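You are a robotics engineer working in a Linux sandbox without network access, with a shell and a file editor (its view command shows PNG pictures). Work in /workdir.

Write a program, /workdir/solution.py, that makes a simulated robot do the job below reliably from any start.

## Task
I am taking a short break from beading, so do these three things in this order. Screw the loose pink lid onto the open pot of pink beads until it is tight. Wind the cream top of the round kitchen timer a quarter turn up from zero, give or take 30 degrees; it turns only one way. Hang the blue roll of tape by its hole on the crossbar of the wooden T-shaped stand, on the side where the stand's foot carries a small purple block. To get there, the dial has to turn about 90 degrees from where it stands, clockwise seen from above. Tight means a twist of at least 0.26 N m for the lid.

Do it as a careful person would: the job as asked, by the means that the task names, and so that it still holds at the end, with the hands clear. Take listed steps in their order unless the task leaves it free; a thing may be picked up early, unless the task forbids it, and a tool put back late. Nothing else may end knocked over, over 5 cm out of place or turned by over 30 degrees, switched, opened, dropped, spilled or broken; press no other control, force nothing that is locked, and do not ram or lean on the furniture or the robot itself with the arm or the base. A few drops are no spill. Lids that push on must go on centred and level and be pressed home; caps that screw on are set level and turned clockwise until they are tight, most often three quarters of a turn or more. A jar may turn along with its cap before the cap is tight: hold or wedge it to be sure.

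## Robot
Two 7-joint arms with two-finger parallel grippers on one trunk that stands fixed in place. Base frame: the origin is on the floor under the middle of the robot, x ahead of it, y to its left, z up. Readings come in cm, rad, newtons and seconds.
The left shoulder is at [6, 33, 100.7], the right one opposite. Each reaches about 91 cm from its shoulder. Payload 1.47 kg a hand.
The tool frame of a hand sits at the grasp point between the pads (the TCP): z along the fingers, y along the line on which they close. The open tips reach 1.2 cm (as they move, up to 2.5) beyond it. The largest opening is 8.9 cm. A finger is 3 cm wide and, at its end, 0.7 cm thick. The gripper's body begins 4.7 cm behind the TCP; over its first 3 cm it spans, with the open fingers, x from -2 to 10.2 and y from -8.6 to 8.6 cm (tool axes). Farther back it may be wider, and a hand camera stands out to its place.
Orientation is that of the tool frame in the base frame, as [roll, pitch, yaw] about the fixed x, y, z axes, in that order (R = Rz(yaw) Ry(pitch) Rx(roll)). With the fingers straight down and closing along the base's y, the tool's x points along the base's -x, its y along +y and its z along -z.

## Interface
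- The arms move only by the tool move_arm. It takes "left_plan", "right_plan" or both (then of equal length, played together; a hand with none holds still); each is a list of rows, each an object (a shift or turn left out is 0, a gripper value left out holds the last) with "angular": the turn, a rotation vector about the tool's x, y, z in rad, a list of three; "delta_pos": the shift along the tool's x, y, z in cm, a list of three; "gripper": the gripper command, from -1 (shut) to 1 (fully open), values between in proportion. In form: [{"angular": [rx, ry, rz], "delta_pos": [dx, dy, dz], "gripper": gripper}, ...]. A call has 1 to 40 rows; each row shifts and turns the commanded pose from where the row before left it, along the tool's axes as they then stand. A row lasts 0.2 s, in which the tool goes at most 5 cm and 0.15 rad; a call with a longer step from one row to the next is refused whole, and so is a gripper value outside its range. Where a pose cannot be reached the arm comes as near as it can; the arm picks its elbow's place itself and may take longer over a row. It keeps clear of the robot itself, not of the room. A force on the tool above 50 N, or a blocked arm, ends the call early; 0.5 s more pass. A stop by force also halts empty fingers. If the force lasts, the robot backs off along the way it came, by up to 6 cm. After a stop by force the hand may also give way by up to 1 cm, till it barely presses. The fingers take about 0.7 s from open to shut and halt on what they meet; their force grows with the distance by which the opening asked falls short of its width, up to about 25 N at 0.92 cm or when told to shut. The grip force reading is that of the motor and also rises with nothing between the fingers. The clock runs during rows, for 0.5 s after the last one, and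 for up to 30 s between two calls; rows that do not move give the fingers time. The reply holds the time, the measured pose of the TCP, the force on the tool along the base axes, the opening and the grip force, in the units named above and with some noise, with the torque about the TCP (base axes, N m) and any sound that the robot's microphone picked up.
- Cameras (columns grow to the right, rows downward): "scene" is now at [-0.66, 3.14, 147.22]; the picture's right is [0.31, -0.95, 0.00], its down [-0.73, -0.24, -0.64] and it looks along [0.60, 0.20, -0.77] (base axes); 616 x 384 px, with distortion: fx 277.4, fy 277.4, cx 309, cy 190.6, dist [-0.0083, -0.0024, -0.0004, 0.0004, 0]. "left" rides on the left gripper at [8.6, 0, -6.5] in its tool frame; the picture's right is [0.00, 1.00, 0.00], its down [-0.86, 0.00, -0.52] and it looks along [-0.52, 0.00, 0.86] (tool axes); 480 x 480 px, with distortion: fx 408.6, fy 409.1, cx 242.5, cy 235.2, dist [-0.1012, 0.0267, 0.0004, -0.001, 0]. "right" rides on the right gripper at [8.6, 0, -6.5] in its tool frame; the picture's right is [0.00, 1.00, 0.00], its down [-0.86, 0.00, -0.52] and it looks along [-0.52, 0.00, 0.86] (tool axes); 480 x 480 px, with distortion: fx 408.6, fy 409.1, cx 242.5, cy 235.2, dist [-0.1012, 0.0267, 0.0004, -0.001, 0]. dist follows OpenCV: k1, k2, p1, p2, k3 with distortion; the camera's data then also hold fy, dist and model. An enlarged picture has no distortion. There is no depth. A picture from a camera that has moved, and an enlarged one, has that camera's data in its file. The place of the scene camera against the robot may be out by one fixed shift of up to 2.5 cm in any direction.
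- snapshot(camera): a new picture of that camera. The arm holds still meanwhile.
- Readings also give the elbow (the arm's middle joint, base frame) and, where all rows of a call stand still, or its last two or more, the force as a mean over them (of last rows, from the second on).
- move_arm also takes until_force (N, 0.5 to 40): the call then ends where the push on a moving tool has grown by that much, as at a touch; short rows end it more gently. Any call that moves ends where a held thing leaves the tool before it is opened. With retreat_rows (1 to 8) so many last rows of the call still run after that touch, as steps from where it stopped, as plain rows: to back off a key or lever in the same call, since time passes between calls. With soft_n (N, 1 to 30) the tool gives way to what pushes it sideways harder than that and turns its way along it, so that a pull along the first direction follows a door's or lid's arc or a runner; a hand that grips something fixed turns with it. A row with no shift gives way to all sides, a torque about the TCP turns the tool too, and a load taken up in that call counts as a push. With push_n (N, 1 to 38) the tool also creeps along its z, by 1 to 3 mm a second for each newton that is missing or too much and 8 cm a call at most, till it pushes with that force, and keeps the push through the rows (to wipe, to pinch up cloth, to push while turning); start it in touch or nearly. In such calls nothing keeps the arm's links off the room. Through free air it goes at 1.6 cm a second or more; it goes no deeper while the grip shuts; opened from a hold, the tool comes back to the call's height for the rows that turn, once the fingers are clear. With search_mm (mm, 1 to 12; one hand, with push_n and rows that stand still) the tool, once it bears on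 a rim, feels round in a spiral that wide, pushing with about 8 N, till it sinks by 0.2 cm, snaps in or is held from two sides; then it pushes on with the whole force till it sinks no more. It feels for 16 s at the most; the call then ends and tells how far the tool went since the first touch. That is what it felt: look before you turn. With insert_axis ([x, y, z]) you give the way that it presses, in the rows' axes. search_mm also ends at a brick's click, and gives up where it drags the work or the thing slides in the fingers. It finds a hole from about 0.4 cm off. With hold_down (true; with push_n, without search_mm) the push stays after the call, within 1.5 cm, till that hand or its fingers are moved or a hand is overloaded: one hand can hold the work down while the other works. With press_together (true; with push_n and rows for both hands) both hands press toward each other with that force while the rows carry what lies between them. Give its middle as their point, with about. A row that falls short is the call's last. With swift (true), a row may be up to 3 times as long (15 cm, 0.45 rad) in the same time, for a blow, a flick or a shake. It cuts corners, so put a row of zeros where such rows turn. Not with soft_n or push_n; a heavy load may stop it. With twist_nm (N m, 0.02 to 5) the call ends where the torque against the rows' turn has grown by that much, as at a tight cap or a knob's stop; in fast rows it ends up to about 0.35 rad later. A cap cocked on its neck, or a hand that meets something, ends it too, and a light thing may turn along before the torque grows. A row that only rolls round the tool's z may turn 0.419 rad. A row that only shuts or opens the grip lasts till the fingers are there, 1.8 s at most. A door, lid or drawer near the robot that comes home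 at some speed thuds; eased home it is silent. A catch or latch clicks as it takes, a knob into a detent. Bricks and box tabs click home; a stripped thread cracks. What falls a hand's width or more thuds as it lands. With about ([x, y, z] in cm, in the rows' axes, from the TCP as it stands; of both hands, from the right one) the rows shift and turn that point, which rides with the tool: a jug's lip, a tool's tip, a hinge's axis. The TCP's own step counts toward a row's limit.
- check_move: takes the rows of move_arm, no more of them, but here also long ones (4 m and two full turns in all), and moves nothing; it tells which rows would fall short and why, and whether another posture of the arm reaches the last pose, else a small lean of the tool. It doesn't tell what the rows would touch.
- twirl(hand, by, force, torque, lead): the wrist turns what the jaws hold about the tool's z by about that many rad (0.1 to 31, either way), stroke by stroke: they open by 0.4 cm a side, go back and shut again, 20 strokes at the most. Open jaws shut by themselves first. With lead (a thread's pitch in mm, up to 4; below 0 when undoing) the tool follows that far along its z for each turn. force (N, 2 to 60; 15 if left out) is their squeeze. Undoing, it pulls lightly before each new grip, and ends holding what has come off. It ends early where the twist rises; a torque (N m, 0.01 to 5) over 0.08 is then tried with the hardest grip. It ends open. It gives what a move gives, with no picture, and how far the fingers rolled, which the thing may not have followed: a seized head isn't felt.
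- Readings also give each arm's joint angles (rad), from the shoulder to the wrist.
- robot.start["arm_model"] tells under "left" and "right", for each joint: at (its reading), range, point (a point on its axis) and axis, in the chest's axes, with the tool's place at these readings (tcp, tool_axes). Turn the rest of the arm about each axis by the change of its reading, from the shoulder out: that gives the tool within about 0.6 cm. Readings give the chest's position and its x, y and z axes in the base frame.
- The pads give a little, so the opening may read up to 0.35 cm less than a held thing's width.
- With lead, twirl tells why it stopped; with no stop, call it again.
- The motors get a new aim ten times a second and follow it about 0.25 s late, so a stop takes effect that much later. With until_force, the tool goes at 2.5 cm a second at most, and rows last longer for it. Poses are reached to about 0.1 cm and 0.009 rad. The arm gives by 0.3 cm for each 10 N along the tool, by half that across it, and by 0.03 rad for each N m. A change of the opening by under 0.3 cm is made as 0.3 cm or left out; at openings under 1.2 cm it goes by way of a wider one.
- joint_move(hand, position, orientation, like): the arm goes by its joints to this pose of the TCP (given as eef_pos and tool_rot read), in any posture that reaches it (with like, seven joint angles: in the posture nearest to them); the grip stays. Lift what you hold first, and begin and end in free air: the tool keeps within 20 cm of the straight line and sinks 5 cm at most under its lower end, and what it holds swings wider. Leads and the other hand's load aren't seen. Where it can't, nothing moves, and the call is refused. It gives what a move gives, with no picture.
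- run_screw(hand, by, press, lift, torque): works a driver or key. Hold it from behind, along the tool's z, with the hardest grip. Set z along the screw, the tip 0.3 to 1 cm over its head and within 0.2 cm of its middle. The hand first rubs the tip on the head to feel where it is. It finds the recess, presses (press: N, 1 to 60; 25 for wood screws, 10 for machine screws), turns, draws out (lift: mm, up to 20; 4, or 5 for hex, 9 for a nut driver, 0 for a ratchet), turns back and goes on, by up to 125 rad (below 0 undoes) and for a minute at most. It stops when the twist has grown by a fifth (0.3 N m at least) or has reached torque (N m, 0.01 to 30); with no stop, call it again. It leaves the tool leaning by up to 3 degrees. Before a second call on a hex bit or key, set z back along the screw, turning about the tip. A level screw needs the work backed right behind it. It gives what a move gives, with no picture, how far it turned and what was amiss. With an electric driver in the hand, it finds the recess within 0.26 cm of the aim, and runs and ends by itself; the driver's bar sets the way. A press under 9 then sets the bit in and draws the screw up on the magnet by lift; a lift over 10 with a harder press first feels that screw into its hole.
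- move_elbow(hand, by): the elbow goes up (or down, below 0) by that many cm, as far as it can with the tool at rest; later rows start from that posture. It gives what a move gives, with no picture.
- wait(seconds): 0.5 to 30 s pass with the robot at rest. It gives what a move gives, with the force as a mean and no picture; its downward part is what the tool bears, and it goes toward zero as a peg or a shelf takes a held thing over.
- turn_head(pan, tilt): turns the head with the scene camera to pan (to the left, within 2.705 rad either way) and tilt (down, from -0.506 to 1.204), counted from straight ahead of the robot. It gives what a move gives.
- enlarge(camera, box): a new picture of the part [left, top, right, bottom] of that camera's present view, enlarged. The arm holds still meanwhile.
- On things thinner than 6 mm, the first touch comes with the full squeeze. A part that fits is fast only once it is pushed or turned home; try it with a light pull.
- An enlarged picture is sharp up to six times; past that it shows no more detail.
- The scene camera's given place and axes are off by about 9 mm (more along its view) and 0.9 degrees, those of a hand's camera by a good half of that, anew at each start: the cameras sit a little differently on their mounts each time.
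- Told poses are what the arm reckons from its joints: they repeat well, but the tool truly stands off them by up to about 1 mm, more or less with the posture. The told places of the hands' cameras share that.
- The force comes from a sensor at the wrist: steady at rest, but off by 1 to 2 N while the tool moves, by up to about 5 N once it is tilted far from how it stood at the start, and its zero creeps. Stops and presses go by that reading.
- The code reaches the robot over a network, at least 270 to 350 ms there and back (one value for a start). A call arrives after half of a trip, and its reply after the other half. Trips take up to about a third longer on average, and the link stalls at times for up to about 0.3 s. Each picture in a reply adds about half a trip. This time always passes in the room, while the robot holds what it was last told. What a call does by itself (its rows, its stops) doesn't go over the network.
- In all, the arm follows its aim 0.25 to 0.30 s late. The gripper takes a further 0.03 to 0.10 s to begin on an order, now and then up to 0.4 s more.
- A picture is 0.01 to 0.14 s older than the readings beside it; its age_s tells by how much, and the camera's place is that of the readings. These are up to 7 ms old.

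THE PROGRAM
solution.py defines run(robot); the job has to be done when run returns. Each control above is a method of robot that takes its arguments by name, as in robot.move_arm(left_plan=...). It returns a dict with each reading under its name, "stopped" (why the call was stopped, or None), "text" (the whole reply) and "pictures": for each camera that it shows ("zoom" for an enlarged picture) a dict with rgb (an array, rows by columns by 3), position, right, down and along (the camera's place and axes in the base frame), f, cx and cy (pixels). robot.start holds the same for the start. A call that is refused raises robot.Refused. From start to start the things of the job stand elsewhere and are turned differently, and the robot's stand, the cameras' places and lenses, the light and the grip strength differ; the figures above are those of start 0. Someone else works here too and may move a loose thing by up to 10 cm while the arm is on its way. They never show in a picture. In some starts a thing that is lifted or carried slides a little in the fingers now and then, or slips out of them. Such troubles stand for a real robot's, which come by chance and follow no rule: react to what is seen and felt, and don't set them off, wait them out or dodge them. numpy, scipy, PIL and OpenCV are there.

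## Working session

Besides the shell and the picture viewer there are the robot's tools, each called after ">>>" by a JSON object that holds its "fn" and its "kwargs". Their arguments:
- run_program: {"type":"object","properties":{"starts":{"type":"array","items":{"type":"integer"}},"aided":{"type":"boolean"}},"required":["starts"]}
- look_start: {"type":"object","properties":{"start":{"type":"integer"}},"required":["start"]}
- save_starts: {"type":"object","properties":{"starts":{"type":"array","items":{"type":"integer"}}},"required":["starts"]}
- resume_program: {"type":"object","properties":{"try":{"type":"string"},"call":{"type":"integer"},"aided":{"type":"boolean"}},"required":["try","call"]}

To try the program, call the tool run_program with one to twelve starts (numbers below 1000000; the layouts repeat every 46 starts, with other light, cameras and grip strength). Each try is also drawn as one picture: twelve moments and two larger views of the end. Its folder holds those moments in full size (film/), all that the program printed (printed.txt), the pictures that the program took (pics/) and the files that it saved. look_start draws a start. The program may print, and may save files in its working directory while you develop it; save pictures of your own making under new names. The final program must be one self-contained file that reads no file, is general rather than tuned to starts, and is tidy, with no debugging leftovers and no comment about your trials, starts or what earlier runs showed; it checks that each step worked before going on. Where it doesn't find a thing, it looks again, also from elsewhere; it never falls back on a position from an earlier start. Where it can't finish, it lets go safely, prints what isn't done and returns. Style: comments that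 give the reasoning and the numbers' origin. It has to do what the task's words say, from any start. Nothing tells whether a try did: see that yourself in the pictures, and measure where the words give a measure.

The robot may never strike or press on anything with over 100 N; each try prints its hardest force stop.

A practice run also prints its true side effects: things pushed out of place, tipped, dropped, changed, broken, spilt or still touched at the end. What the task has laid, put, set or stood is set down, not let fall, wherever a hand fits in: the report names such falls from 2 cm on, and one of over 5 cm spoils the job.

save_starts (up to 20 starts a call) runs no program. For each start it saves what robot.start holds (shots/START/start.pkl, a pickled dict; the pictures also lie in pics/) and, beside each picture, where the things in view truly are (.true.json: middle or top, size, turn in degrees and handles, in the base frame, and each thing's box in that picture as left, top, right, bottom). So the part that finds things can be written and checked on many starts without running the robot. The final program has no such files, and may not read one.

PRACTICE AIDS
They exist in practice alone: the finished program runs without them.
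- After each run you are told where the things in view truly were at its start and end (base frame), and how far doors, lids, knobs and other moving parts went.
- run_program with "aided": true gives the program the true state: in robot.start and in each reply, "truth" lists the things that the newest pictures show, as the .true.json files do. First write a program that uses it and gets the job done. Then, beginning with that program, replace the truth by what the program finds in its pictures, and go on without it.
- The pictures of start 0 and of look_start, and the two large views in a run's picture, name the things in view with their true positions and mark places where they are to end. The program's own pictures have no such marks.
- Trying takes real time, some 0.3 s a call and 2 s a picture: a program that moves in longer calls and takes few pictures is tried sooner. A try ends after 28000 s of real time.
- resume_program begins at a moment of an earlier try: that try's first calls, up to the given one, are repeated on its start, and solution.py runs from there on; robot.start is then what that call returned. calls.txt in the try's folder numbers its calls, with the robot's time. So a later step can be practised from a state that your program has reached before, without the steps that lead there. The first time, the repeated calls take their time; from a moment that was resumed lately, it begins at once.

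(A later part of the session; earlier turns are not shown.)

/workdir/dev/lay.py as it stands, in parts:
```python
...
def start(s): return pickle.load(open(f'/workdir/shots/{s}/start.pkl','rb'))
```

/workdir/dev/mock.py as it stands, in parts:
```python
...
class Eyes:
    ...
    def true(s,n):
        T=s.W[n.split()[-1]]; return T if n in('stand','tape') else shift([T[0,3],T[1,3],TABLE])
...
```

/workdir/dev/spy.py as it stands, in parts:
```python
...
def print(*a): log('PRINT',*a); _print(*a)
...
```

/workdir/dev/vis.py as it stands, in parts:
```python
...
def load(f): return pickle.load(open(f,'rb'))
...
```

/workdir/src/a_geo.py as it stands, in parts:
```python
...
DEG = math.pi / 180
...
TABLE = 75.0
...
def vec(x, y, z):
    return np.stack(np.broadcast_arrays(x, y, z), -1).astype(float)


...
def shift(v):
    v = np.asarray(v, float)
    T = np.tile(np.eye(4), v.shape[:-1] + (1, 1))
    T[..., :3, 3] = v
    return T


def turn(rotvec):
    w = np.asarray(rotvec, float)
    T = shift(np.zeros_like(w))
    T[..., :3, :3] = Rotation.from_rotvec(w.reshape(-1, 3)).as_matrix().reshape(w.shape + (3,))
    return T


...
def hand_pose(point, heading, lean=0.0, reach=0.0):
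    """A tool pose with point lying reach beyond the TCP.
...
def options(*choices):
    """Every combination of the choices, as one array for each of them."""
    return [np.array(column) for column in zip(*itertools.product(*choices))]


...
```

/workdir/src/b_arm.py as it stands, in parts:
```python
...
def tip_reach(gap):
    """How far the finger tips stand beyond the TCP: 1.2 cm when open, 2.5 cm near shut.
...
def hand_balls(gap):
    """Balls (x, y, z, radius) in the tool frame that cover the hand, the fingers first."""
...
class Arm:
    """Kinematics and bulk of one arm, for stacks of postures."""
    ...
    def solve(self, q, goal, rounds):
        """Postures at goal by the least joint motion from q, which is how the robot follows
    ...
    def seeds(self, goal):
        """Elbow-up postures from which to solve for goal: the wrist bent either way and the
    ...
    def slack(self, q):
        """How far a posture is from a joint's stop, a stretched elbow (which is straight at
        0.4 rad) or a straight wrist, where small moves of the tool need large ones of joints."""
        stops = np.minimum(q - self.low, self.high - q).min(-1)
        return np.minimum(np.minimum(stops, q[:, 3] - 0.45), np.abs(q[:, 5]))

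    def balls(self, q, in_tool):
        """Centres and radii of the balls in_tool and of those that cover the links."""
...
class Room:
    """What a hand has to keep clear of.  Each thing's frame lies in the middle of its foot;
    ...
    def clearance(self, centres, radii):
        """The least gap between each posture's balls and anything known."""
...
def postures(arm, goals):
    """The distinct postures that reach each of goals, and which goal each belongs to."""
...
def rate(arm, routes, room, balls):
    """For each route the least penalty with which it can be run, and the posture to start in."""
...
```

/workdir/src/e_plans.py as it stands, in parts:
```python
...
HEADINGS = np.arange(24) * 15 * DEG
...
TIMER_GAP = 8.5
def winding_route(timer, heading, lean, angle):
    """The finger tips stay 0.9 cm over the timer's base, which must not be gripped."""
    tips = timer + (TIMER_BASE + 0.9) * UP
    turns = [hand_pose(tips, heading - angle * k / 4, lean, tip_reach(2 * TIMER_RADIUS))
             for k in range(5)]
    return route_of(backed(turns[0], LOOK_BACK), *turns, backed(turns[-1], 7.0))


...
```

View /tmp/a.png

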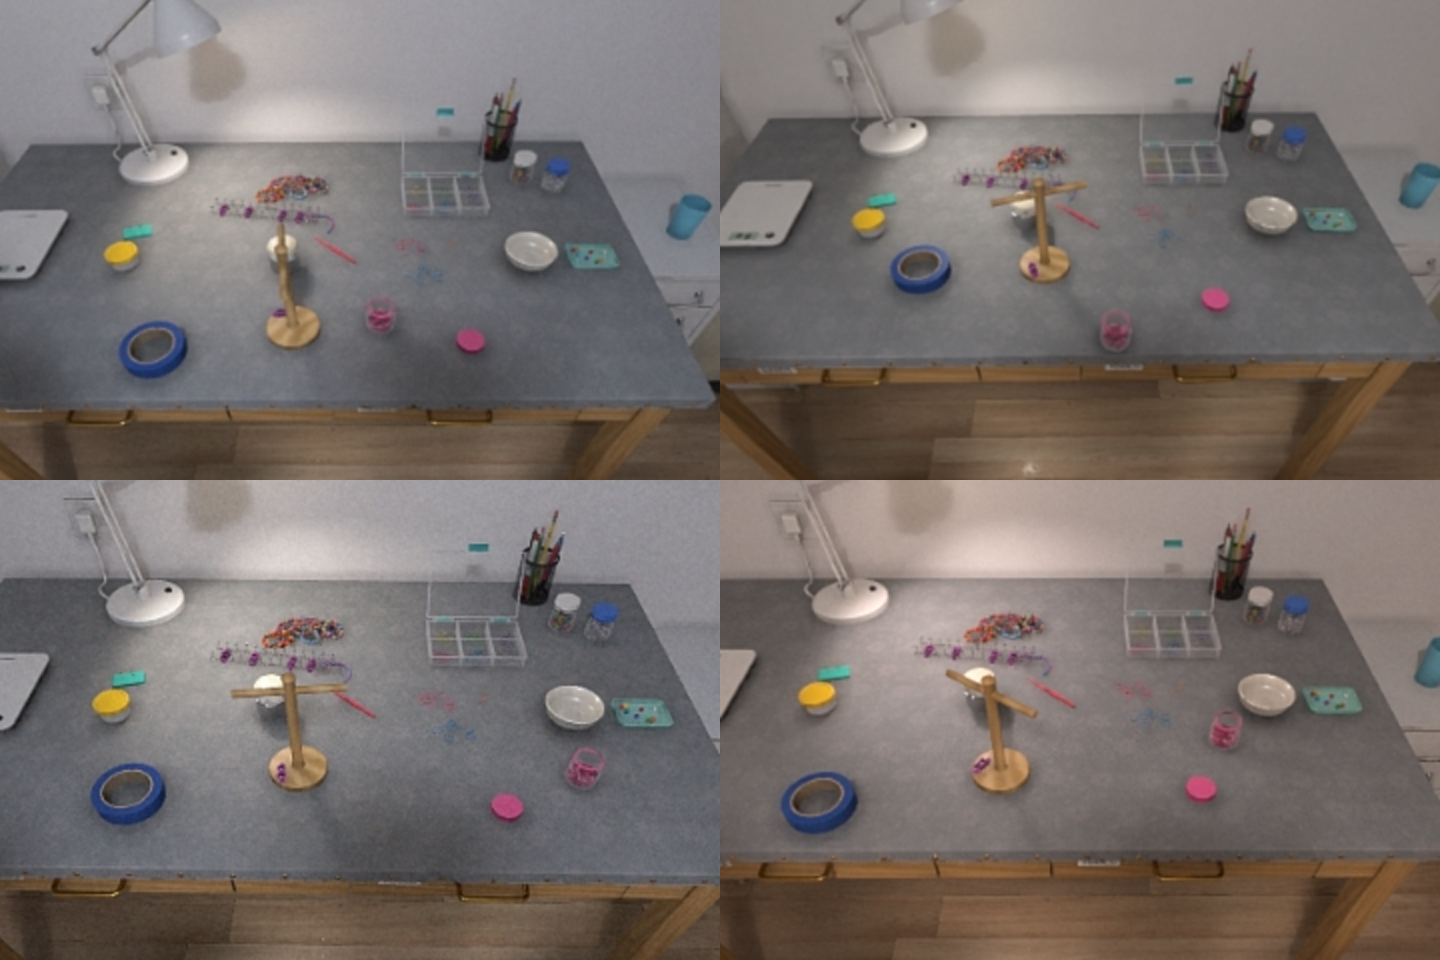

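>>> {"fn": "run_program", "kwargs": {"starts": [36,42,39], "aided": true}}

```text
start 36: the program ran to its end; ended at 427 s after 384 calls; force stops 0; side effects: none; picture: runs/040_start36/film.png
truly, at the start (base frame, cm): pink bead pot middle [54.2, -5.9, 78.0], turned 168.0 degrees; dial middle [87.2, 11.4, 79.8], turned to 0.0 degrees (shut 0.0, open 355.0); masking tape middle [71.5, 31.3, 76.2], turned -40.0 degrees; stand's bar top [71.6, 11.8, 92.8], turned 108.0 degrees; lid middle [63.0, -25.0, 75.6], turned -90.0 degrees
truly, at the end (base frame, cm): pink bead pot middle [55.2, -5.5, 78.0], turned 151.0 degrees; dial middle [87.2, 11.4, 79.8], turned to 0.0 degrees (shut 0.0, open 355.0); masking tape middle [71.5, 31.3, 76.2], turned -40.0 degrees; stand's bar top [71.6, 11.8, 92.8], turned 108.0 degrees
truly, parts that move: dial turns from 0 (shut) to 355 (open) degrees: 0 at the start, 0 to 0 on the way, 0 at the end; tool drawer slides from 0 (shut) to 280 (open) mm: 0 at the start, 0 to 0 on the way, 0 at the end; band drawer slides from 0 (shut) to 280 (open) mm: 0 at the start, 0 to 0 on the way, 0 at the end; kitchen scale tare button slides from 0 (shut) to 2 (open) mm: -0 at the start, -0 to -0 on the way, -0 at the end
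The lid is tight: it bore 0.41 N m.
While trying to wind the timer: the timer is not seen where it should be.
While trying to wind the timer: the timer is not seen where it should be.
While trying to wind the timer: found no way to work on the timer.
While trying to wind the timer: found no way to work on the timer.
While trying to wind the timer: found no way to work on the timer.
While trying to wind the timer: found no way to work on the timer.
While trying to wind the timer: found no way to work on the timer.
While trying to wind the timer: found no way to work on the timer.
Not done: wind the timer, hang up the tape.

start 42: the program ran to its end; ended at 553 s after 450 calls; force stops 0; side effects: none; picture: runs/040_start42/film.png
truly, at the start (base frame, cm): pink bead pot middle [75.3, -25.8, 78.0], turned 108.0 degrees; dial middle [86.3, 18.8, 79.8], turned to 0.0 degrees (shut 0.0, open 355.0); masking tape middle [59.8, 42.5, 76.2], turned 8.0 degrees; stand's bar top [70.4, 17.8, 92.8], turned 55.0 degrees; bracelet stand middle [67.5, 13.7, 85.1], turned 55.0 degrees; loom base middle [67.8, 17.0, 76.8], turned 55.0 degrees
truly, at the end (base frame, cm): pink bead pot middle [75.6, -26.1, 78.0], turned 94.0 degrees; dial middle [86.3, 18.8, 79.8], turned to 0.0 degrees (shut 0.0, open 355.0); masking tape middle [59.8, 42.5, 76.2], turned 8.0 degrees; stand's bar top [70.4, 17.8, 92.8], turned 55.0 degrees
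truly, parts that move: dial turns from 0 (shut) to 355 (open) degrees: 0 at the start, 0 to 0 on the way, 0 at the end; tool drawer slides from 0 (shut) to 280 (open) mm: 0 at the start, 0 to 0 on the way, 0 at the end; band drawer slides from 0 (shut) to 280 (open) mm: 0 at the start, 0 to 0 on the way, 0 at the end; kitchen scale tare button slides from 0 (shut) to 2 (open) mm: -0 at the start, -0 to -0 on the way, -0 at the end; band box lid turns from 0 (shut) to 115 (open) degrees: 115 at the start, 115 to 115 on the way, 115 at the end
The lid is tight: it bore 0.38 N m.
While trying to wind the timer: found no way to work on the timer.
While trying to wind the timer: found no way to work on the timer.
While trying to wind the timer: found no way to work on the timer.
While trying to wind the timer: the timer is not seen where it should be.
While trying to wind the timer: the timer is not seen where it should be.
While trying to wind the timer: found no way to work on the timer.
While trying to wind the timer: found no way to work on the timer.
While trying to wind the timer: found no way to work on the timer.
Not done: wind the timer, hang up the tape.

start 39: the program ran to its end; ended at 602 s after 418 calls; force stops 0; side effects: none; picture: runs/040_start39/film.png
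truly, at the start (base frame, cm): pink bead pot middle [65.0, -38.6, 78.0], turned -60.0 degrees; dial middle [81.8, 15.2, 79.8], turned to 0.0 degrees (shut 0.0, open 355.0); masking tape middle [59.6, 36.4, 76.2], turned 118.0 degrees; stand's bar top [65.8, 14.3, 92.8], turned 96.0 degrees; lid middle [58.0, -25.0, 75.6], turned -90.0 degrees; bracelet stand middle [66.3, 9.3, 85.1], turned 96.0 degrees; loom base middle [64.3, 11.9, 76.8], turned 96.0 degrees; loose blue loom band middle [74.4, -17.2, 75.1]; loose blue loom band middle [74.9, -21.0, 75.1]
truly, at the end (base frame, cm): pink bead pot middle [65.6, -38.5, 78.0], turned -73.0 degrees; dial middle [81.6, 14.7, 79.8], turned to 97.7 degrees (shut 0.0, open 355.0); masking tape middle [65.6, 15.0, 89.0], turned 50.0 degrees; stand's bar top [65.7, 14.3, 92.8], turned 97.0 degrees
truly, parts that move: dial turns from 0 (shut) to 355 (open) degrees: 0 at the start, 0 to 105 on the way, 97.7 at the end; tool drawer slides from 0 (shut) to 280 (open) mm: 0 at the start, 0 to 0 on the way, 0 at the end; kitchen scale tare button slides from 0 (shut) to 2 (open) mm: -0 at the start, -0 to -0 on the way, -0 at the end; band drawer slides from 0 (shut) to 280 (open) mm: 0 at the start, 0 to 0 on the way, 0 at the end
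The lid is tight: it bore 0.42 N m.
While trying to wind the timer: the timer does not stay in its place.
While trying to wind the timer: found no way to work on the timer.
While trying to wind the timer: the timer is not seen where it should be.
While trying to wind the timer: found no way to work on the timer.
All is done.
```

View /workdir/runs/038_start34/film.png

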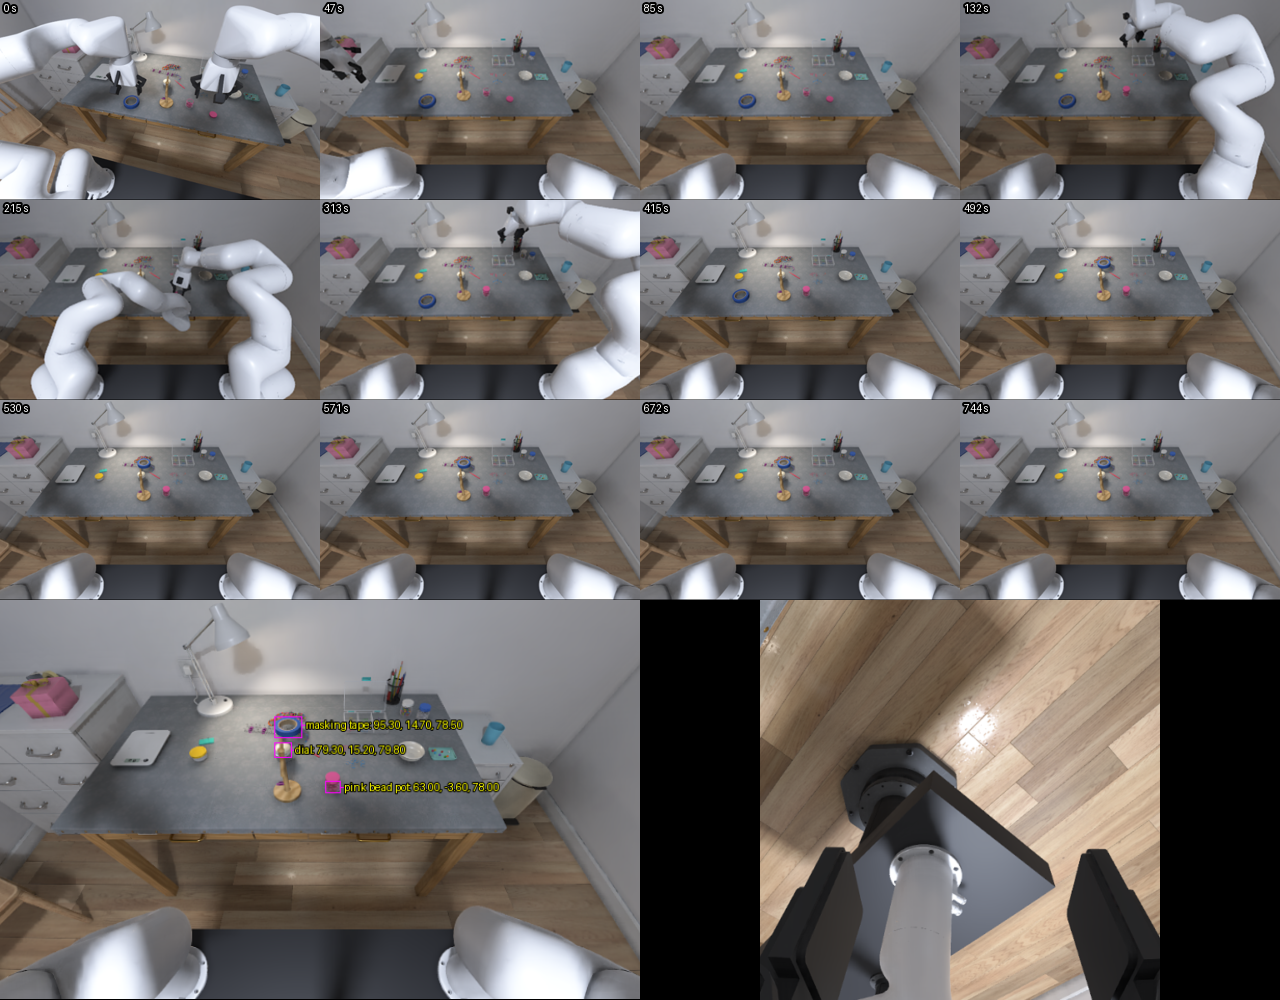

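```bash
cd /workdir; for s in 36 42 39; do echo == $s; grep -n "timer" runs/040_start$s/log.txt | cut -d: -f2- | head -48 | cut -c1-130; done
```

```text
== 36
  15   see 13 scene timer 0.37 [  1.57 -64.57] moved 2.9 
  15   see 14 scene timer 0.36 [ -3.94 -50.65] moved 5.3 
  15   see 15 scene timer 0.27 [ 0.63 -0.44] moved 3.3 
  15   see 16 scene timer 0.27 [ -1.6  -53.35] moved 5.3 
  15   see 17 scene timer 0.26 [ 8.7  52.27] moved 1.3 
  65   see 56 scene timer 0.33 [ -5.31 -60.97] moved 1.4 
  65   see 57 scene timer 0.38 [ -5.89 -49.96] moved 3.0 
  65   see 58 scene timer 0.27 [0.03 0.12] moved 0.5 
  65   see 59 scene timer 0.26 [ 5.2  51.29] moved 1.6 
  65   see 60 scene timer 0.27 [ -2.57 -49.18] moved 1.6 
  65 == find the things True {'pink bead pot': 168.0, 'kitchen timer': -146.0} 0.0
  65   see 73 scene timer 0.33 [ -5.35 -60.98] moved 1.4 
  65   see 74 scene timer 0.36 [ -5.89 -49.94] moved 3.0 
  65   see 75 scene timer 0.27 [0.03 0.13] moved 0.5 
  65   see 76 scene timer 0.26 [ 5.2 51.3] moved 1.6 
  65   see 77 scene timer 0.28 [ -2.57 -49.17] moved 1.6 
 199 == screw the lid tight True {'pink bead pot': 151.0, 'kitchen timer': -146.0} 0.0
 199 == put the pot back True {'pink bead pot': 151.0, 'kitchen timer': -146.0} 0.0
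 204   see 150 scene timer 0.33 [ -5.28 -60.94] moved 1.5 
 204   see 151 scene timer 0.36 [ -5.9  -49.95] moved 3.0 
 204   see 152 scene timer 0.26 [0.01 0.12] moved 0.5 
 204   see 153 scene timer 0.26 [ 5.19 51.3 ] moved 1.6 
 204   see 154 scene timer 0.28 [ -2.57 -49.17] moved 1.6 
 214   see 160 right timer 0.45 [-54.91 -38.98] moved 2.8 
 214   see 161 right timer 0.41 [-56.   -18.51] moved 0.8 
 214   see 162 right timer 0.16 [-39.72 -59.17] moved 2.3 
 214   see 163 right timer 0.25 [-54.66 -54.18] moved 1.7 
 214   see 164 right timer 0.01 [-45.38 -52.85] moved 1.6 
 226   see 169 left timer 0.42 [-58.91 -33.25] moved 7.0 
 226 PRINT While trying to wind the timer: the timer is not seen where it should be.
 232   see 176 scene timer 0.34 [ -5.29 -60.97] moved 1.4 
 232   see 177 scene timer 0.38 [ -5.88 -49.96] moved 3.0 
 232   see 178 scene timer 0.27 [0.02 0.13] moved 0.5 
 232   see 179 scene timer 0.27 [ 5.22 51.31] moved 1.6 
 241   see 185 right timer 0.42 [-52.77 -39.05] moved 2.1 
 241   see 186 right timer 0.39 [-55.09 -39.03] moved 3.0 
 241   see 187 right timer 0.44 [-53.26 -18.94] moved 1.0 
 241   see 188 right timer 0.12 [-39.25 -61.58] moved 1.2 
 241   see 189 right timer 0.28 [-54.93 -54.45] moved 1.7 
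 254   see 194 right timer 0.35 [-51.39 -20.67] moved 2.5 
 254 PRINT While trying to wind the timer: the timer is not seen where it should be.
 258   see 201 scene timer 0.33 [ -5.3  -60.97] moved 1.4 
 258   see 202 scene timer 0.36 [ -5.9  -49.95] moved 3.0 
 258   see 203 scene timer 0.28 [-0.01  0.12] moved 0.9 
 258   see 204 scene timer 0.26 [ 5.2 51.3] moved 1.6 
 268   see 210 right timer 0.36 [-52.87 -17.58] moved 1.4 
 268   see 211 right timer 0.34 [-59.57 -32.15] moved 1.0 
 268   see 212 right timer 0.45 [-55.01 -39.09] moved 2.9 
== 42
  11   see 11 scene timer 0.32 [ -1.08 -65.63] moved 4.2 
  11   see 14 scene timer 0.28 [ -4.66 -54.46] moved 1.4 
  65   see 54 scene timer 0.34 [ -4.54 -63.53] moved 2.4 
  65   see 57 scene timer 0.29 [ -5.12 -52.35] moved 3.0 
  65 == find the things True {'pink bead pot': 108.0, 'kitchen timer': 170.0} 0.0
  65   see 69 scene timer 0.34 [ -4.53 -63.56] moved 2.4 
  65   see 72 scene timer 0.35 [ -5.2  -52.68] moved 2.3 
  65   see 73 scene timer 0.33 [ -5.17 -52.57] moved 4.3 
 230 == screw the lid tight True {'pink bead pot': 94.0, 'kitchen timer': 170.0} 0.0
 238   see 156 scene timer 0.34 [ -4.54 -63.54] moved 2.4 
 238   see 158 scene timer 0.32 [0.34 0.04] moved 4.5 
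 238   see 159 scene timer 0.33 [ -5.2  -52.61] moved 2.9 
 266 == put the pot back True {'pink bead pot': 94.0, 'kitchen timer': 170.0} 0.0
 271   see 178 scene timer 0.38 [ -4.58 -63.52] moved 2.4 
 271   see 181 scene timer 0.33 [ -5.2  -52.69] moved 2.8 
 279   see 186 right timer 0.35 [-53.82 -43.83] moved 3.9 
 279   see 187 right timer 0.35 [-56.3  -40.65] moved 3.1 
 279   see 188 right timer 0.26 [-51.78 -62.35] moved 0.7 
 279   see 189 right timer 0.22 [-51.74 -24.18] moved 0.8 
 279   see 190 right timer 0.25 [-58.41 -45.58] moved 0.8 
 288   see 194 left timer 0.00 [-25.99  22.41] moved 0.7 
 288   see 195 left timer 0.41 [-54.03   5.63] moved 5.5 
 288   see 196 left timer 0.32 [-54.03   5.64] moved 3.7 
 288   see 197 left timer 0.19 [-37.96  21.35] moved 1.1 
 288   see 198 left timer 0.06 [-38.73  31.4 ] moved 0.5 
 297   see 202 right timer 0.36 [-38.9  -39.06] moved 0.6 
 297   see 203 right timer 0.28 [ -0.41 -51.82] moved 0.1 
 297   see 204 right timer 0.11 [-40.51 -24.93] moved 3.2 
 297   see 205 right timer 0.00 [-29.62 -48.4 ] moved 1.6 
 297   see 206 right timer 0.00 [-39.99 -29.56] moved 1.0 
 304   see 210 left timer 0.98 [ 0.1  -0.05] moved 0.7 
 307 PRINT While trying to wind the timer: found no way to work on the timer.
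 307   see 215 scene timer 0.33 [0.35 0.06] moved 0.3 
 307   see 216 scene timer 0.31 [ -4.64 -63.49] moved 2.4 
 307   see 219 scene timer 0.31 [ -3.44 -54.96] moved 0.2 
 316   see 223 right timer 0.00 [-3.5  -3.65] moved 5.1 
 316   see 224 right timer 0.32 [-53.82 -43.9 ] moved 3.8 
 316   see 225 right timer 0.40 [-56.28 -40.7 ] moved 3.6 
 316   see 226 right timer 0.27 [-53.77 -63.25] moved 2.5 
 316   see 227 right timer 0.18 [-52.23 -23.89] moved 1.3 
 325   see 231 left timer 0.00 [-3.5  -3.65] moved 5.1 
 325   see 232 left timer 0.00 [-26.04  22.34] moved 1.2 
 325   see 233 left timer 0.39 [-51.79   8.6 ] moved 0.6 
 325   see 234 left timer 0.40 [-54.02   5.64] moved 5.5 
 325   see 235 left timer 0.10 [-38.71  30.14] moved 1.1 
 332   see 239 right timer 0.00 [-0.83 -2.17] moved 2.3 
 332   see 240 right timer 0.26 [-37.99 -38.92] moved 0.3 
 332   see 241 right timer 0.00 [-29.58 -48.39] moved 1.6 
== 39
  13   see 12 scene timer 0.42 [-0.06  0.7 ] moved 3.4 
  13   see 13 scene timer 0.33 [ -1.33 -66.29] moved 2.6 
  13   see 14 scene timer 0.31 [ -5.8  -52.79] moved 5.0 
  69   see 55 scene timer 0.41 [-0.03  0.13] moved 0.6 
  69   see 56 scene timer 0.29 [ -4.74 -64.75] moved 0.5 
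  69   see 57 scene timer 0.42 [-0.03  0.13] moved 0.7 
  69   see 59 scene timer 0.35 [ -5.37 -53.69] moved 3.0 
  69 == find the things True {'pink bead pot': -60.0, 'kitchen timer': -94.0} 0.0
  69   see 70 scene timer 0.42 [-0.02  0.13] moved 0.6 
  69   see 71 scene timer 0.34 [ -4.66 -64.7 ] moved 1.5 
  69   see 72 scene timer 0.42 [-0.03  0.13] moved 0.7 
  69   see 74 scene timer 0.35 [ -5.38 -53.68] moved 3.0 
 246 == screw the lid tight True {'pink bead pot': -74.0, 'kitchen timer': -94.0} 0.0
 253   see 165 scene timer 0.42 [-0.02  0.13] moved 0.6 
 253   see 166 scene timer 0.33 [ -4.62 -64.71] moved 1.5 
 253   see 167 scene timer 0.42 [-0.02  0.13] moved 0.7 
 253   see 168 scene timer 0.29 [ -5.2  -53.22] moved 3.6 
 282 == put the pot back True {'pink bead pot': -73.0, 'kitchen timer': -94.0} 0.0
 287   see 187 scene timer 0.42 [-0.02  0.13] moved 0.0 
 287   see 188 scene timer 0.34 [ -4.61 -64.74] moved 0.5 
 287   see 189 scene timer 0.42 [-0.03  0.13] moved 0.7 
 287   see 191 scene timer 0.36 [ -5.37 -53.66] moved 3.0 
 302   see 197 left timer 1.00 [-0.13  0.05] moved 0.1 
 311 grasp left timer 6.12 28.4
 330   see 211 left timer 1.00 [-0.15  0.01] moved 0.1 
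 332   see 213 left timer 1.00 [-0.15  0.02] moved 0.0 
 334   see 215 left timer 1.00 [-0.14  0.02] moved 0.0 
 335   see 217 left timer 1.00 [-0.14  0.02] moved 0.0 
 335 PRINT While trying to wind the timer: the timer does not stay in its place.
 340   see 223 scene timer 0.42 [-0.05  0.12] moved 0.1 
 340   see 224 scene timer 0.36 [ -4.67 -64.57] moved 2.5 
 340   see 225 scene timer 0.42 [-0.07  0.11] moved 0.8 
 340   see 227 scene timer 0.33 [ -5.1  -53.01] moved 3.4 
 350   see 231 right timer 0.00 [-3.74 -3.58] moved 5.1 
 350   see 232 right timer 0.31 [-54.01 -35.65] moved 0.6 
 350   see 233 right timer 0.35 [-48.92 -20.24] moved 2.8 
 350   see 234 right timer 0.32 [-46.05 -42.68] moved 0.9 
 350   see 235 right timer 0.21 [ -3.53 -56.11] moved 1.6 
 359   see 239 left timer 0.00 [-3.74 -3.58] moved 5.1 
 359   see 240 left timer 0.00 [-21.85  20.25] moved 0.6 
 359   see 241 left timer 0.32 [-54.08   5.67] moved 0.8 
 359   see 242 left timer 0.39 [-46.45  12.35] moved 0.6 
 359   see 243 left timer 0.00 [-51.2   -3.02] moved 1.1 
 368   see 247 right timer 0.65 [0.03 0.25] moved 0.3 
 368   see 248 right timer 0.04 [ -3.84 -54.14] moved 3.7 
 368   see 249 right timer 0.06 [ 15.47 -40.5 ] moved 1.4 
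 368   see 250 right timer 0.65 [0.02 0.25] moved 0.4 
 368   see 251 right timer 0.05 [ 15.2 -42. ] moved 2.1 
```

```bash
cd /workdir; cat dev/lay.py; cat > dev/tim.py <<'E'
import os; os.environ['OMP_NUM_THREADS']='1'
import sys,time
sys.path.insert(0,'/workdir/dev')
import lay
for f in ('a_geo','b_arm','e_plans'): exec(compile(open(f'/workdir/src/{f}.py').read(),f,'exec'))
np.set_printoptions(precision=1,suppress=True,linewidth=170)
st=lay.start(0); arms={h:Arm(st,h) for h in ('left','right')}
L={34:((79,15.6),(61.6,12.5,7)),36:((87.2,11.4),(73.1,7.0,108)),39:((81.8,15.2),(66.3,9.3,96)),42:((86.3,18.8),(67.5,13.7,55))}
if __name__=='__main__':
  for s,(t,sd) in L.items():
    room=Room({'stand':shift([*sd[:2],TABLE])@turn([0,0,sd[2]*DEG])})
    leans=np.arange(-72,61,12)
    print(s,leans)
    for side in arms:
      for ang in (102,51,34,20):
        heading,lean=options(HEADINGS,leans*DEG); t0=time.time()
        p,_=rate(arms[side],winding_route(vec(*t,TABLE),heading,lean,ang*DEG),room,hand_balls(TIMER_GAP))
        print(' ',side,ang,p.reshape(24,-1).min(0),'%.1fs'%(time.time()-t0))
E
python3 dev/tim.py
```

```text
import json,pickle,math,numpy as np
def layout(s):
    T={}
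    for c in ('scene','left','right'):
        for t in json.load(open(f'/workdir/shots/{s}/pics/000_{c}.true.json'))['things']:
            if t['name']=='lid' and abs(t['size'][0]-4.9)>0.3: continue
            T[t['name']]=t
    o={}
    o['pot']=T['pink bead pot']['centre'][:2]; o['timer']=T['dial']['centre'][:2]; o['tape']=T['masking tape']['centre'][:2]
    o['lid']=T['lid']['centre'][:2] if 'lid' in T else [58,-25]
    if "stand's bar" in T:
        b=T["stand's bar"]; a=math.radians(b['yaw']); o['stand']=[b['top'][0]-5*math.cos(a),b['top'][1]-5*math.sin(a),a]
    else:
        b=T['bracelet stand']; o['stand']=b['centre'][:2]+[math.radians(b['yaw'])]
    return o
def start(s): return pickle.load(open(f'/workdir/shots/{s}/start.pkl','rb'))
34 [-72 -60 -48 -36 -24 -12   0  12  24  36  48  60]
  left 102 [inf inf inf inf inf inf inf inf inf inf inf inf] 0.3s
  left 51 [3.8 5.5 inf inf inf 5.9 inf inf inf inf inf 6.9] 0.3s
  left 34 [0.3 0.3 1.1 5.3 inf 6.4 inf inf inf 5.3 1.1 4.8] 0.3s
  left 20 [0.3 0.1 0.1 0.1 7.1 2.7 inf 4.5 7.  0.1 0.1 4.6] 0.3s
  right 102 [inf inf inf inf inf inf inf inf inf inf inf inf] 0.2s
  right 51 [inf inf inf inf inf inf inf inf inf inf inf inf] 0.2s
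  right 34 [inf inf inf inf inf inf inf inf inf inf inf inf] 0.2s
  right 20 [inf inf inf inf inf inf inf inf inf inf inf inf] 0.3s
36 [-72 -60 -48 -36 -24 -12   0  12  24  36  48  60]
  left 102 [inf inf inf inf inf inf inf inf inf inf inf inf] 0.3s
  left 51 [inf inf inf inf inf inf inf inf inf inf inf inf] 0.3s
  left 34 [inf inf inf inf inf inf inf inf inf inf inf inf] 0.3s
  left 20 [inf inf inf inf inf inf inf inf inf inf inf inf] 0.3s
  right 102 [inf inf inf inf inf inf inf inf inf inf inf inf] 0.2s
  right 51 [inf inf inf inf inf inf inf inf inf inf inf inf] 0.2s
  right 34 [inf inf inf inf inf inf inf inf inf inf inf inf] 0.2s
  right 20 [inf inf inf inf inf inf inf inf inf inf inf inf] 0.2s
39 [-72 -60 -48 -36 -24 -12   0  12  24  36  48  60]
  left 102 [inf inf inf inf inf inf inf inf inf inf inf inf] 0.3s
  left 51 [inf inf inf inf  7. inf inf inf inf inf inf inf] 0.3s
  left 34 [inf inf 9.6 5.  3.7 inf inf inf 7.6 inf inf 9.1] 0.3s
  left 20 [0.5 2.7 8.1 3.3 2.2 inf inf inf 2.1 4.4 8.  6.5] 0.3s
  right 102 [inf inf inf inf inf inf inf inf inf inf inf inf] 0.2s
  right 51 [inf inf inf inf inf inf inf inf inf inf inf inf] 0.2s
  right 34 [inf inf inf inf inf inf inf inf inf inf inf inf] 0.2s
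  right 20 [inf inf inf inf inf inf inf inf inf inf inf inf] 0.2s
42 [-72 -60 -48 -36 -24 -12   0  12  24  36  48  60]
  left 102 [inf inf inf inf inf inf inf inf inf inf inf inf] 0.2s
  left 51 [inf inf inf inf inf inf inf inf inf inf inf inf] 0.2s
  left 34 [4.2 inf inf inf inf inf inf inf inf inf inf inf] 0.2s
  left 20 [2.4 2.5 inf 7.4 inf inf inf inf inf inf inf 6.5] 0.2s
  right 102 [inf inf inf inf inf inf inf inf inf inf inf inf] 0.2s
  right 51 [inf inf inf inf inf inf inf inf inf inf inf inf] 0.2s
  right 34 [inf inf inf inf inf inf inf inf inf inf inf inf] 0.2s
  right 20 [inf inf inf inf inf inf inf inf inf inf inf inf] 0.2s
```

>>> {"fn": "save_starts", "kwargs": {"starts": [20,21,22,23,24,25,26,27,28,29,30,31,32,33,35,37,38,40,41,43]}}

```text
shots/20: start.pkl, pics/000_scene.true.json, pics/000_right.true.json, pics/000_left.true.json
shots/21: start.pkl, pics/000_scene.true.json, pics/000_right.true.json, pics/000_left.true.json
shots/22: start.pkl, pics/000_scene.true.json, pics/000_right.true.json, pics/000_left.true.json
shots/23: start.pkl, pics/000_scene.true.json, pics/000_right.true.json, pics/000_left.true.json
shots/24: start.pkl, pics/000_scene.true.json, pics/000_right.true.json, pics/000_left.true.json
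shots/25: start.pkl, pics/000_scene.true.json, pics/000_right.true.json, pics/000_left.true.json
shots/26: start.pkl, pics/000_scene.true.json, pics/000_right.true.json, pics/000_left.true.json
shots/27: start.pkl, pics/000_scene.true.json, pics/000_right.true.json, pics/000_left.true.json
shots/28: start.pkl, pics/000_scene.true.json, pics/000_right.true.json, pics/000_left.true.json
shots/29: start.pkl, pics/000_scene.true.json, pics/000_right.true.json, pics/000_left.true.json
shots/30: start.pkl, pics/000_scene.true.json, pics/000_right.true.json, pics/000_left.true.json
shots/31: start.pkl, pics/000_scene.true.json, pics/000_right.true.json, pics/000_left.true.json
shots/32: start.pkl, pics/000_scene.true.json, pics/000_right.true.json, pics/000_left.true.json
shots/33: start.pkl, pics/000_scene.true.json, pics/000_right.true.json, pics/000_left.true.json
shots/35: start.pkl, pics/000_scene.true.json, pics/000_right.true.json, pics/000_left.true.json
shots/37: start.pkl, pics/000_scene.true.json, pics/000_right.true.json, pics/000_left.true.json
shots/38: start.pkl, pics/000_scene.true.json, pics/000_right.true.json, pics/000_left.true.json
shots/40: start.pkl, pics/000_scene.true.json, pics/000_right.true.json, pics/000_left.true.json
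shots/41: start.pkl, pics/000_scene.true.json, pics/000_right.true.json, pics/000_left.true.json
shots/43: start.pkl, pics/000_scene.true.json, pics/000_right.true.json, pics/000_left.true.json
```

>>> {"fn": "save_starts", "kwargs": {"starts": [44,45]}}

```text
shots/44: start.pkl, pics/000_scene.true.json, pics/000_right.true.json, pics/000_left.true.json
shots/45: start.pkl, pics/000_scene.true.json, pics/000_right.true.json, pics/000_left.true.json
```

```bash
cd /workdir; python3 - <<'E'
import sys; sys.path.insert(0,'dev')
import json,math,numpy as np
for s in range(46):
    T={}
    for c in ('scene','left','right'):
        for t in json.load(open(f'shots/{s}/pics/000_{c}.true.json'))['things']:
            if t['name']=='lid' and abs(t['size'][0]-4.9)>0.3: continue
            T[t['name']]=t
    g=lambda n:T[n]['centre'][:2] if n in T else None
    st=None
    if "stand's bar" in T:
        b=T["stand's bar"]; a=math.radians(b['yaw']); st=[round(b['top'][0]-5*math.cos(a),1),round(b['top'][1]-5*math.sin(a),1),b['yaw']]
    elif 'bracelet stand' in T: st=g('bracelet stand')+[T['bracelet stand']['yaw']]
    t=g('dial')
    print(s,'timer',t,'stand',st,'d %.0f'%np.hypot(t[0]-st[0],t[1]-st[1]) if t and st else '','pot',g('pink bead pot'),'lid',g('lid'),'tape',g('masking tape'))
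E
```

```text
0 timer [78.0, -23.6] stand [73.6, 22.2, -126.0] d 46 pot [56.8, -11.0] lid [58.0, -20.0] tape [55.3, 37.9]
1 timer [57.1, 0.8] stand [73.8, 21.0, 81.0] d 26 pot [67.0, -12.1] lid None tape [54.9, 47.1]
2 timer [68.7, -19.5] stand [55.9, 6.8, 135.0] d 29 pot [37.5, -14.1] lid None tape [37.9, 28.6]
3 timer [70.1, -11.7] stand [40.3, 5.6, -128.0] d 34 pot [43.9, -10.0] lid [33.0, -30.0] tape [33.9, 32.2]
4 timer [67.4, -6.2] stand [78.0, 16.6, -149.0] d 25 pot [65.4, -32.9] lid [58.0, -25.0] tape [60.8, 35.7]
5 timer [65.1, -32.4] stand [67.7, 14.3, 58.0] d 47 pot [57.1, -2.0] lid [58.0, -30.0] tape [61.3, 33.2]
6 timer [58.3, -10.7] stand [79.2, 15.0, 173.0] d 33 pot [77.8, -30.8] lid None tape [53.1, 29.0]
7 timer [72.0, -9.7] stand [61.5, 8.1, -36.0] d 21 pot [54.7, -14.2] lid [53.0, -25.0] tape [59.1, 27.7]
8 timer [67.8, -26.3] stand [63.5, 12.5, -168.0] d 39 pot [54.7, -32.9] lid None tape [59.6, 44.5]
9 timer [57.4, -5.7] stand [57.6, 9.7, 120.0] d 15 pot [62.3, -23.2] lid None tape [50.4, 37.1]
10 timer [59.3, -10.9] stand [68.8, 5.7, -9.0] d 19 pot [48.1, -4.1] lid [58.0, -30.0] tape [64.9, 24.3]
11 timer [59.4, -15.8] stand [78.7, 13.8, 100.0] d 35 pot [63.5, -38.8] lid None tape [60.7, 32.2]
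12 timer [58.1, -16.8] stand [74.3, 17.6, -34.0] d 38 pot [53.8, -4.1] lid [53.0, -30.0] tape [56.2, 44.4]
13 timer [81.9, -33.8] stand [74.5, 8.5, 4.0] d 43 pot [66.0, -11.5] lid [63.0, -30.0] tape [56.8, 23.4]
14 timer [75.6, 12.9] stand [58.6, 12.6, 86.0] d 17 pot [53.2, -11.6] lid [53.0, -25.0] tape [45.5, 16.5]
15 timer [65.5, 6.5] stand [75.8, 21.9, 95.0] d 19 pot [65.7, -23.5] lid None tape [48.1, 25.1]
16 timer [59.7, 1.9] stand [82.0, 25.0, -84.0] d 32 pot [54.4, -13.3] lid [63.0, -25.0] tape [67.3, 29.9]
17 timer [75.9, -30.0] stand [78.3, 19.1, 141.0] d 49 pot [58.0, 8.4] lid [58.0, -25.0] tape [67.3, 39.6]
18 timer [58.0, -1.8] stand [75.5, 17.3, 79.0] d 26 pot [66.3, -18.2] lid [58.0, -25.0] tape [66.2, 43.1]
19 timer [77.7, -26.4] stand [58.2, -2.2, 88.0] d 31 pot [56.5, -38.7] lid [58.0, -25.0] tape [52.0, 26.2]
20 timer [64.1, 15.5] stand [79.8, 20.6, 66.0] d 17 pot [66.1, 2.4] lid [58.0, -25.0] tape [63.7, 42.2]
21 timer [54.5, -2.7] stand [70.5, 28.1, 170.0] d 35 pot [62.0, -35.5] lid [58.0, -25.0] tape [50.2, 31.2]
22 timer [58.5, 4.5] stand [72.2, 23.4, 55.0] d 23 pot [63.8, -15.9] lid [53.0, -20.0] tape [63.8, 47.7]
23 timer [56.7, -0.7] stand [78.1, 17.3, 105.0] d 28 pot [69.4, -18.3] lid None tape [58.8, 42.1]
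24 timer [59.4, -15.5] stand [68.2, 6.6, 7.0] d 24 pot [53.4, 2.9] lid [58.0, -25.0] tape [54.4, 25.4]
25 timer [66.8, -9.2] stand [73.1, 16.1, -2.0] d 26 pot [43.4, -28.1] lid [53.0, -30.0] tape [49.2, 33.8]
26 timer [62.0, -14.8] stand [66.7, 3.7, -174.0] d 19 pot [72.4, -25.2] lid [58.0, -25.0] tape [62.0, 26.3]
27 timer [56.6, -4.1] stand None  pot [74.8, -36.1] lid None tape [60.8, 21.8]
28 timer [75.9, -28.7] stand [68.6, 8.5, -100.0] d 38 pot [50.6, -33.7] lid [58.0, -25.0] tape [62.2, 27.2]
29 timer [50.8, 5.1] stand [64.9, 11.8, -176.0] d 16 pot [51.7, -3.4] lid [58.0, -20.0] tape [55.9, 33.0]
30 timer [73.1, 5.7] stand [79.0, 19.1, 13.0] d 15 pot [69.8, -28.2] lid None tape [59.6, 22.7]
31 timer [62.2, 5.1] stand [80.7, 23.5, 99.0] d 26 pot [69.4, -18.1] lid None tape [63.3, 28.1]
32 timer [56.1, -7.6] stand [77.8, 13.8, 97.0] d 30 pot [72.5, -7.3] lid None tape [55.8, 27.4]
33 timer [74.1, -34.4] stand [65.9, 12.8, -164.0] d 48 pot [54.6, -13.9] lid [58.0, -30.0] tape [62.6, 30.2]
34 timer [79.0, 15.6] stand [61.6, 12.5, 7.0] d 18 pot [62.7, -3.8] lid [58.0, -20.0] tape [55.9, 37.0]
35 timer [67.3, -27.7] stand [61.8, 4.7, -89.0] d 33 pot [55.9, -14.4] lid [58.0, -25.0] tape [56.4, 30.7]
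36 timer [87.2, 11.4] stand [73.1, 7.0, 108.0] d 15 pot [54.2, -5.9] lid [63.0, -25.0] tape [71.5, 31.3]
37 timer [66.0, -34.3] stand [77.0, 18.8, 100.0] d 54 pot [52.2, -11.2] lid [58.0, -30.0] tape [54.3, 22.4]
38 timer [60.2, -21.2] stand [66.7, -5.4, 62.0] d 17 pot [76.7, -34.0] lid None tape [59.8, 25.5]
39 timer [81.8, 15.2] stand [66.3, 9.3, 96.0] d 17 pot [65.0, -38.6] lid [58.0, -25.0] tape [59.6, 36.4]
40 timer [61.3, -6.6] stand [82.1, 13.9, 141.0] d 29 pot [71.1, -27.3] lid None tape [57.9, 35.0]
41 timer [77.5, -5.3] stand [77.1, 26.3, 91.0] d 32 pot [63.9, 7.3] lid [63.0, -20.0] tape [62.5, 43.1]
42 timer [86.3, 18.8] stand [67.5, 13.7, 55.0] d 19 pot [75.3, -25.8] lid None tape [59.8, 42.5]
43 timer [73.4, -32.9] stand [60.0, 3.7, -157.0] d 39 pot [62.1, -18.0] lid [53.0, -30.0] tape [55.0, 20.9]
44 timer [60.8, -6.8] stand [72.9, 13.7, -1.0] d 24 pot [81.7, -22.0] lid [63.0, -20.0] tape [69.1, 45.6]
45 timer [66.2, -17.2] stand [69.1, 2.8, -90.0] d 20 pot [55.0, -2.6] lid [58.0, -30.0] tape [64.7, 26.3]
```

```bash
cd /workdir; cat > /tmp/t1.py <<'E'
exec(open('/workdir/dev/tim.py').read().split("if __name__")[0])
t,sd=L[36]; arm=arms['left']
room=Room({'stand':shift([*sd[:2],TABLE])@turn([0,0,sd[2]*DEG])})
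leans=np.arange(-80,61,10); az=np.arange(-70,31,5)   # direction in which the fingers point
print('   ',leans)
rng=np.random.default_rng(0)
for mode in ('seeds','random'):
  print(mode)
  for a in az:
    head=np.where(leans<0,a,a+180)*DEG
    G=hand_pose(vec(*t,TABLE+4.3),head,leans*DEG,tip_reach(6.2))
    if mode=='seeds': q,w=postures(arm,G)
    else:
        w=np.repeat(np.arange(len(G)),60); q=rng.uniform(-1,1,(len(w),7))*[0.5,0.5,2,0.5,3,1.5,3]+[0.3,1.0,0,1.2,0,0.3,0]
        q[:,0]+=arm.seeds(G[:1])[0][0,0]-0.3
        q,ok=arm.solve(np.clip(q,arm.low,arm.high),G[w],60); q,w=q[ok],w[ok]
    out=np.full(len(G),np.nan)
    if len(q):
        c=room.clearance(*arm.balls(q,hand_balls(TIMER_GAP))); sl=arm.slack(q)
        for i in range(len(G)):
            m=(w==i)&(sl>0.12)
            if m.any(): out[i]=c[m].max()
    print('%3d'%a,out)
print(arm.low,arm.high)
E
python3 /tmp/t1.py
```

```text
    [-80 -70 -60 -50 -40 -30 -20 -10   0  10  20  30  40  50  60]
seeds
-70 [nan nan nan nan nan nan nan nan nan nan nan nan nan nan nan]
-65 [nan nan nan nan nan nan nan nan nan nan nan nan nan nan nan]
-60 [1.6 3.8 4.4 4.2 nan nan nan nan nan nan nan nan nan 2.8 0.9]
-55 [1.6 3.5 4.3 3.8 nan nan nan nan nan nan nan nan nan 3.3 0.9]
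-50 [1.6 2.3 3.6 3.4 2.1 nan nan nan nan nan nan nan 2.  3.3 0.9]
-45 [1.6 1.  2.9 2.9 1.7 nan nan nan nan nan nan nan 1.5 2.9 0.9]
-40 [ 1.6 -0.1  2.3  2.4  1.2  nan  nan  nan  nan  nan  nan  nan  0.9  1.8  0.9]
-35 [ 1.5  1.1 -2.2  1.9  0.6  nan  nan  nan  nan  nan  nan  nan  0.2 -1.4 -2.2]
-30 [ 0.4  1.4  1.7  0.9 -0.1 -0.7  nan  nan  nan  nan  nan -0.8 -2.  -2.4  0.2]
-25 [-0.1  1.4  0.5 -0.5 -0.1 -0.7  nan  nan  nan  nan  nan -1.5 -0.1 -2.  -1. ]
-20 [-5.  -0.  -0.7 -1.7 -0.5 -1.   nan  nan  nan  nan  nan -1.9 -0.7 -3.  -1.9]
-15 [-5.5  0.6 -1.6 -2.6 -1.  -1.3  nan  nan  nan  nan  nan -1.3 -1.2 -3.7 -2.3]
-10 [-5.1 -0.1 -2.2 -3.3 -1.5 -1.5  nan  nan  nan  nan  nan -1.5 -1.6 -4.3 -2.2]
 -5 [-1.6 -0.8 -2.2 -4.  -1.7 -1.6  nan  nan  nan  nan  nan -1.7 -1.9 -4.7 -2. ]
  0 [-2.2 -2.  -2.2 -4.5 -1.7 -1.8  nan  nan  nan  nan  nan -1.8 -2.3 -5.  -2.9]
  5 [-3.  -3.3 -3.4 -4.9 -2.   nan  nan  nan  nan  nan  nan  nan -2.8 -5.1 -3.4]
 10 [-3.9 -4.5 -4.2 -5.  -2.5  nan  nan  nan  nan  nan  nan  nan -3.4 -5.  -4.2]
 15 [-3.7 -4.1 -3.9 -5.  -3.   nan  nan  nan  nan  nan  nan  nan -3.5 -5.2 -3.9]
 20 [-3.8 -4.2 -3.9 -5.3 -3.5  nan  nan  nan  nan  nan  nan  nan -2.9 -5.  -3.9]
 25 [-3.9 -4.5 -4.2 -5.   nan  nan  nan  nan  nan  nan  nan  nan  nan -5.1 -4.2]
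 30 [-2.9 -3.2 -3.3 -5.1  nan  nan  nan  nan  nan  nan  nan  nan  nan -4.9 -3.3]
random
-70 [nan nan nan nan nan nan nan nan nan nan nan nan nan nan nan]
-65 [nan nan nan nan nan nan nan nan nan nan nan nan nan nan nan]
-60 [1.6 3.8 4.4 4.3 nan nan nan nan nan nan nan nan nan 3.3 0.9]
-55 [1.6 3.5 4.3 4.1 nan nan nan nan nan nan nan nan nan 3.3 0.9]
-50 [1.6 3.2 3.6 3.5 2.4 nan nan nan nan nan nan nan 2.5 3.3 0.9]
-45 [1.6 2.2 2.9 2.9 2.1 nan nan nan nan nan nan nan 2.  2.9 0.9]
-40 [ 1.6  1.2  2.3  2.4  1.6  nan  nan  nan  nan  nan  nan  nan  1.6  1.8 -1.3]
-35 [ 1.5  1.7 -1.9  1.9  1.2  nan  nan  nan  nan  nan  nan  nan  0.2  0.5 -1.7]
-30 [ 1.2  1.4  1.7  0.9  0.7 -0.7  nan  nan  nan  nan  nan -1.  -0.9 -0.8  0.2]
-25 [ 1.2  1.4  0.5 -0.5  0.2 -0.6  nan  nan  nan  nan  nan -1.6 -0.1 -2.  -1. ]
-20 [ 1.2  1.8 -0.7 -1.7 -0.3 -0.8  nan  nan  nan  nan  nan -0.8 -0.7 -3.  -1.9]
-15 [-1.5  1.4 -1.6 -2.6 -0.9 -1.1  nan  nan  nan  nan  nan -1.1 -1.2 -3.7 -2.3]
-10 [-0.5  0.5 -2.2 -3.3 -1.5 -1.4  nan  nan  nan  nan  nan -1.4 -1.6 -4.3 -2.2]
 -5 [-1.6 -0.8 -2.2 -4.  -1.6 -1.6  nan  nan  nan  nan  nan -1.6 -1.9 -4.7 -2. ]
  0 [-2.2 -2.  -2.2 -4.5 -1.6 -1.7  nan  nan  nan  nan  nan -1.8 -2.1 -5.  -2.9]
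  5 [-3.  -3.3 -3.4 -4.9 -2.   nan  nan  nan  nan  nan  nan  nan -2.8 -5.1 -3.4]
 10 [-3.9 -4.5 -4.2 -5.  -2.5  nan  nan  nan  nan  nan  nan  nan -3.4 -5.  -4.2]
 15 [-3.7 -4.1 -3.9 -5.  -3.   nan  nan  nan  nan  nan  nan  nan -3.5 -5.2 -3.9]
 20 [-3.8 -4.2 -3.9 -5.3 -3.5  nan  nan  nan  nan  nan  nan  nan -2.9 -5.  -3.9]
 25 [-3.9 -4.5 -4.2 -5.   nan  nan  nan  nan  nan  nan  nan  nan  nan -5.1 -4.2]
 30 [-2.9 -3.2 -3.3 -5.1  nan  nan  nan  nan  nan  nan  nan  nan  nan -4.9 -3.3]
[-3.1 -2.  -3.1 -0.1 -3.1 -1.7 -3.1] [3.1 2.1 3.1 3.2 3.1 3.1 3.1]
```

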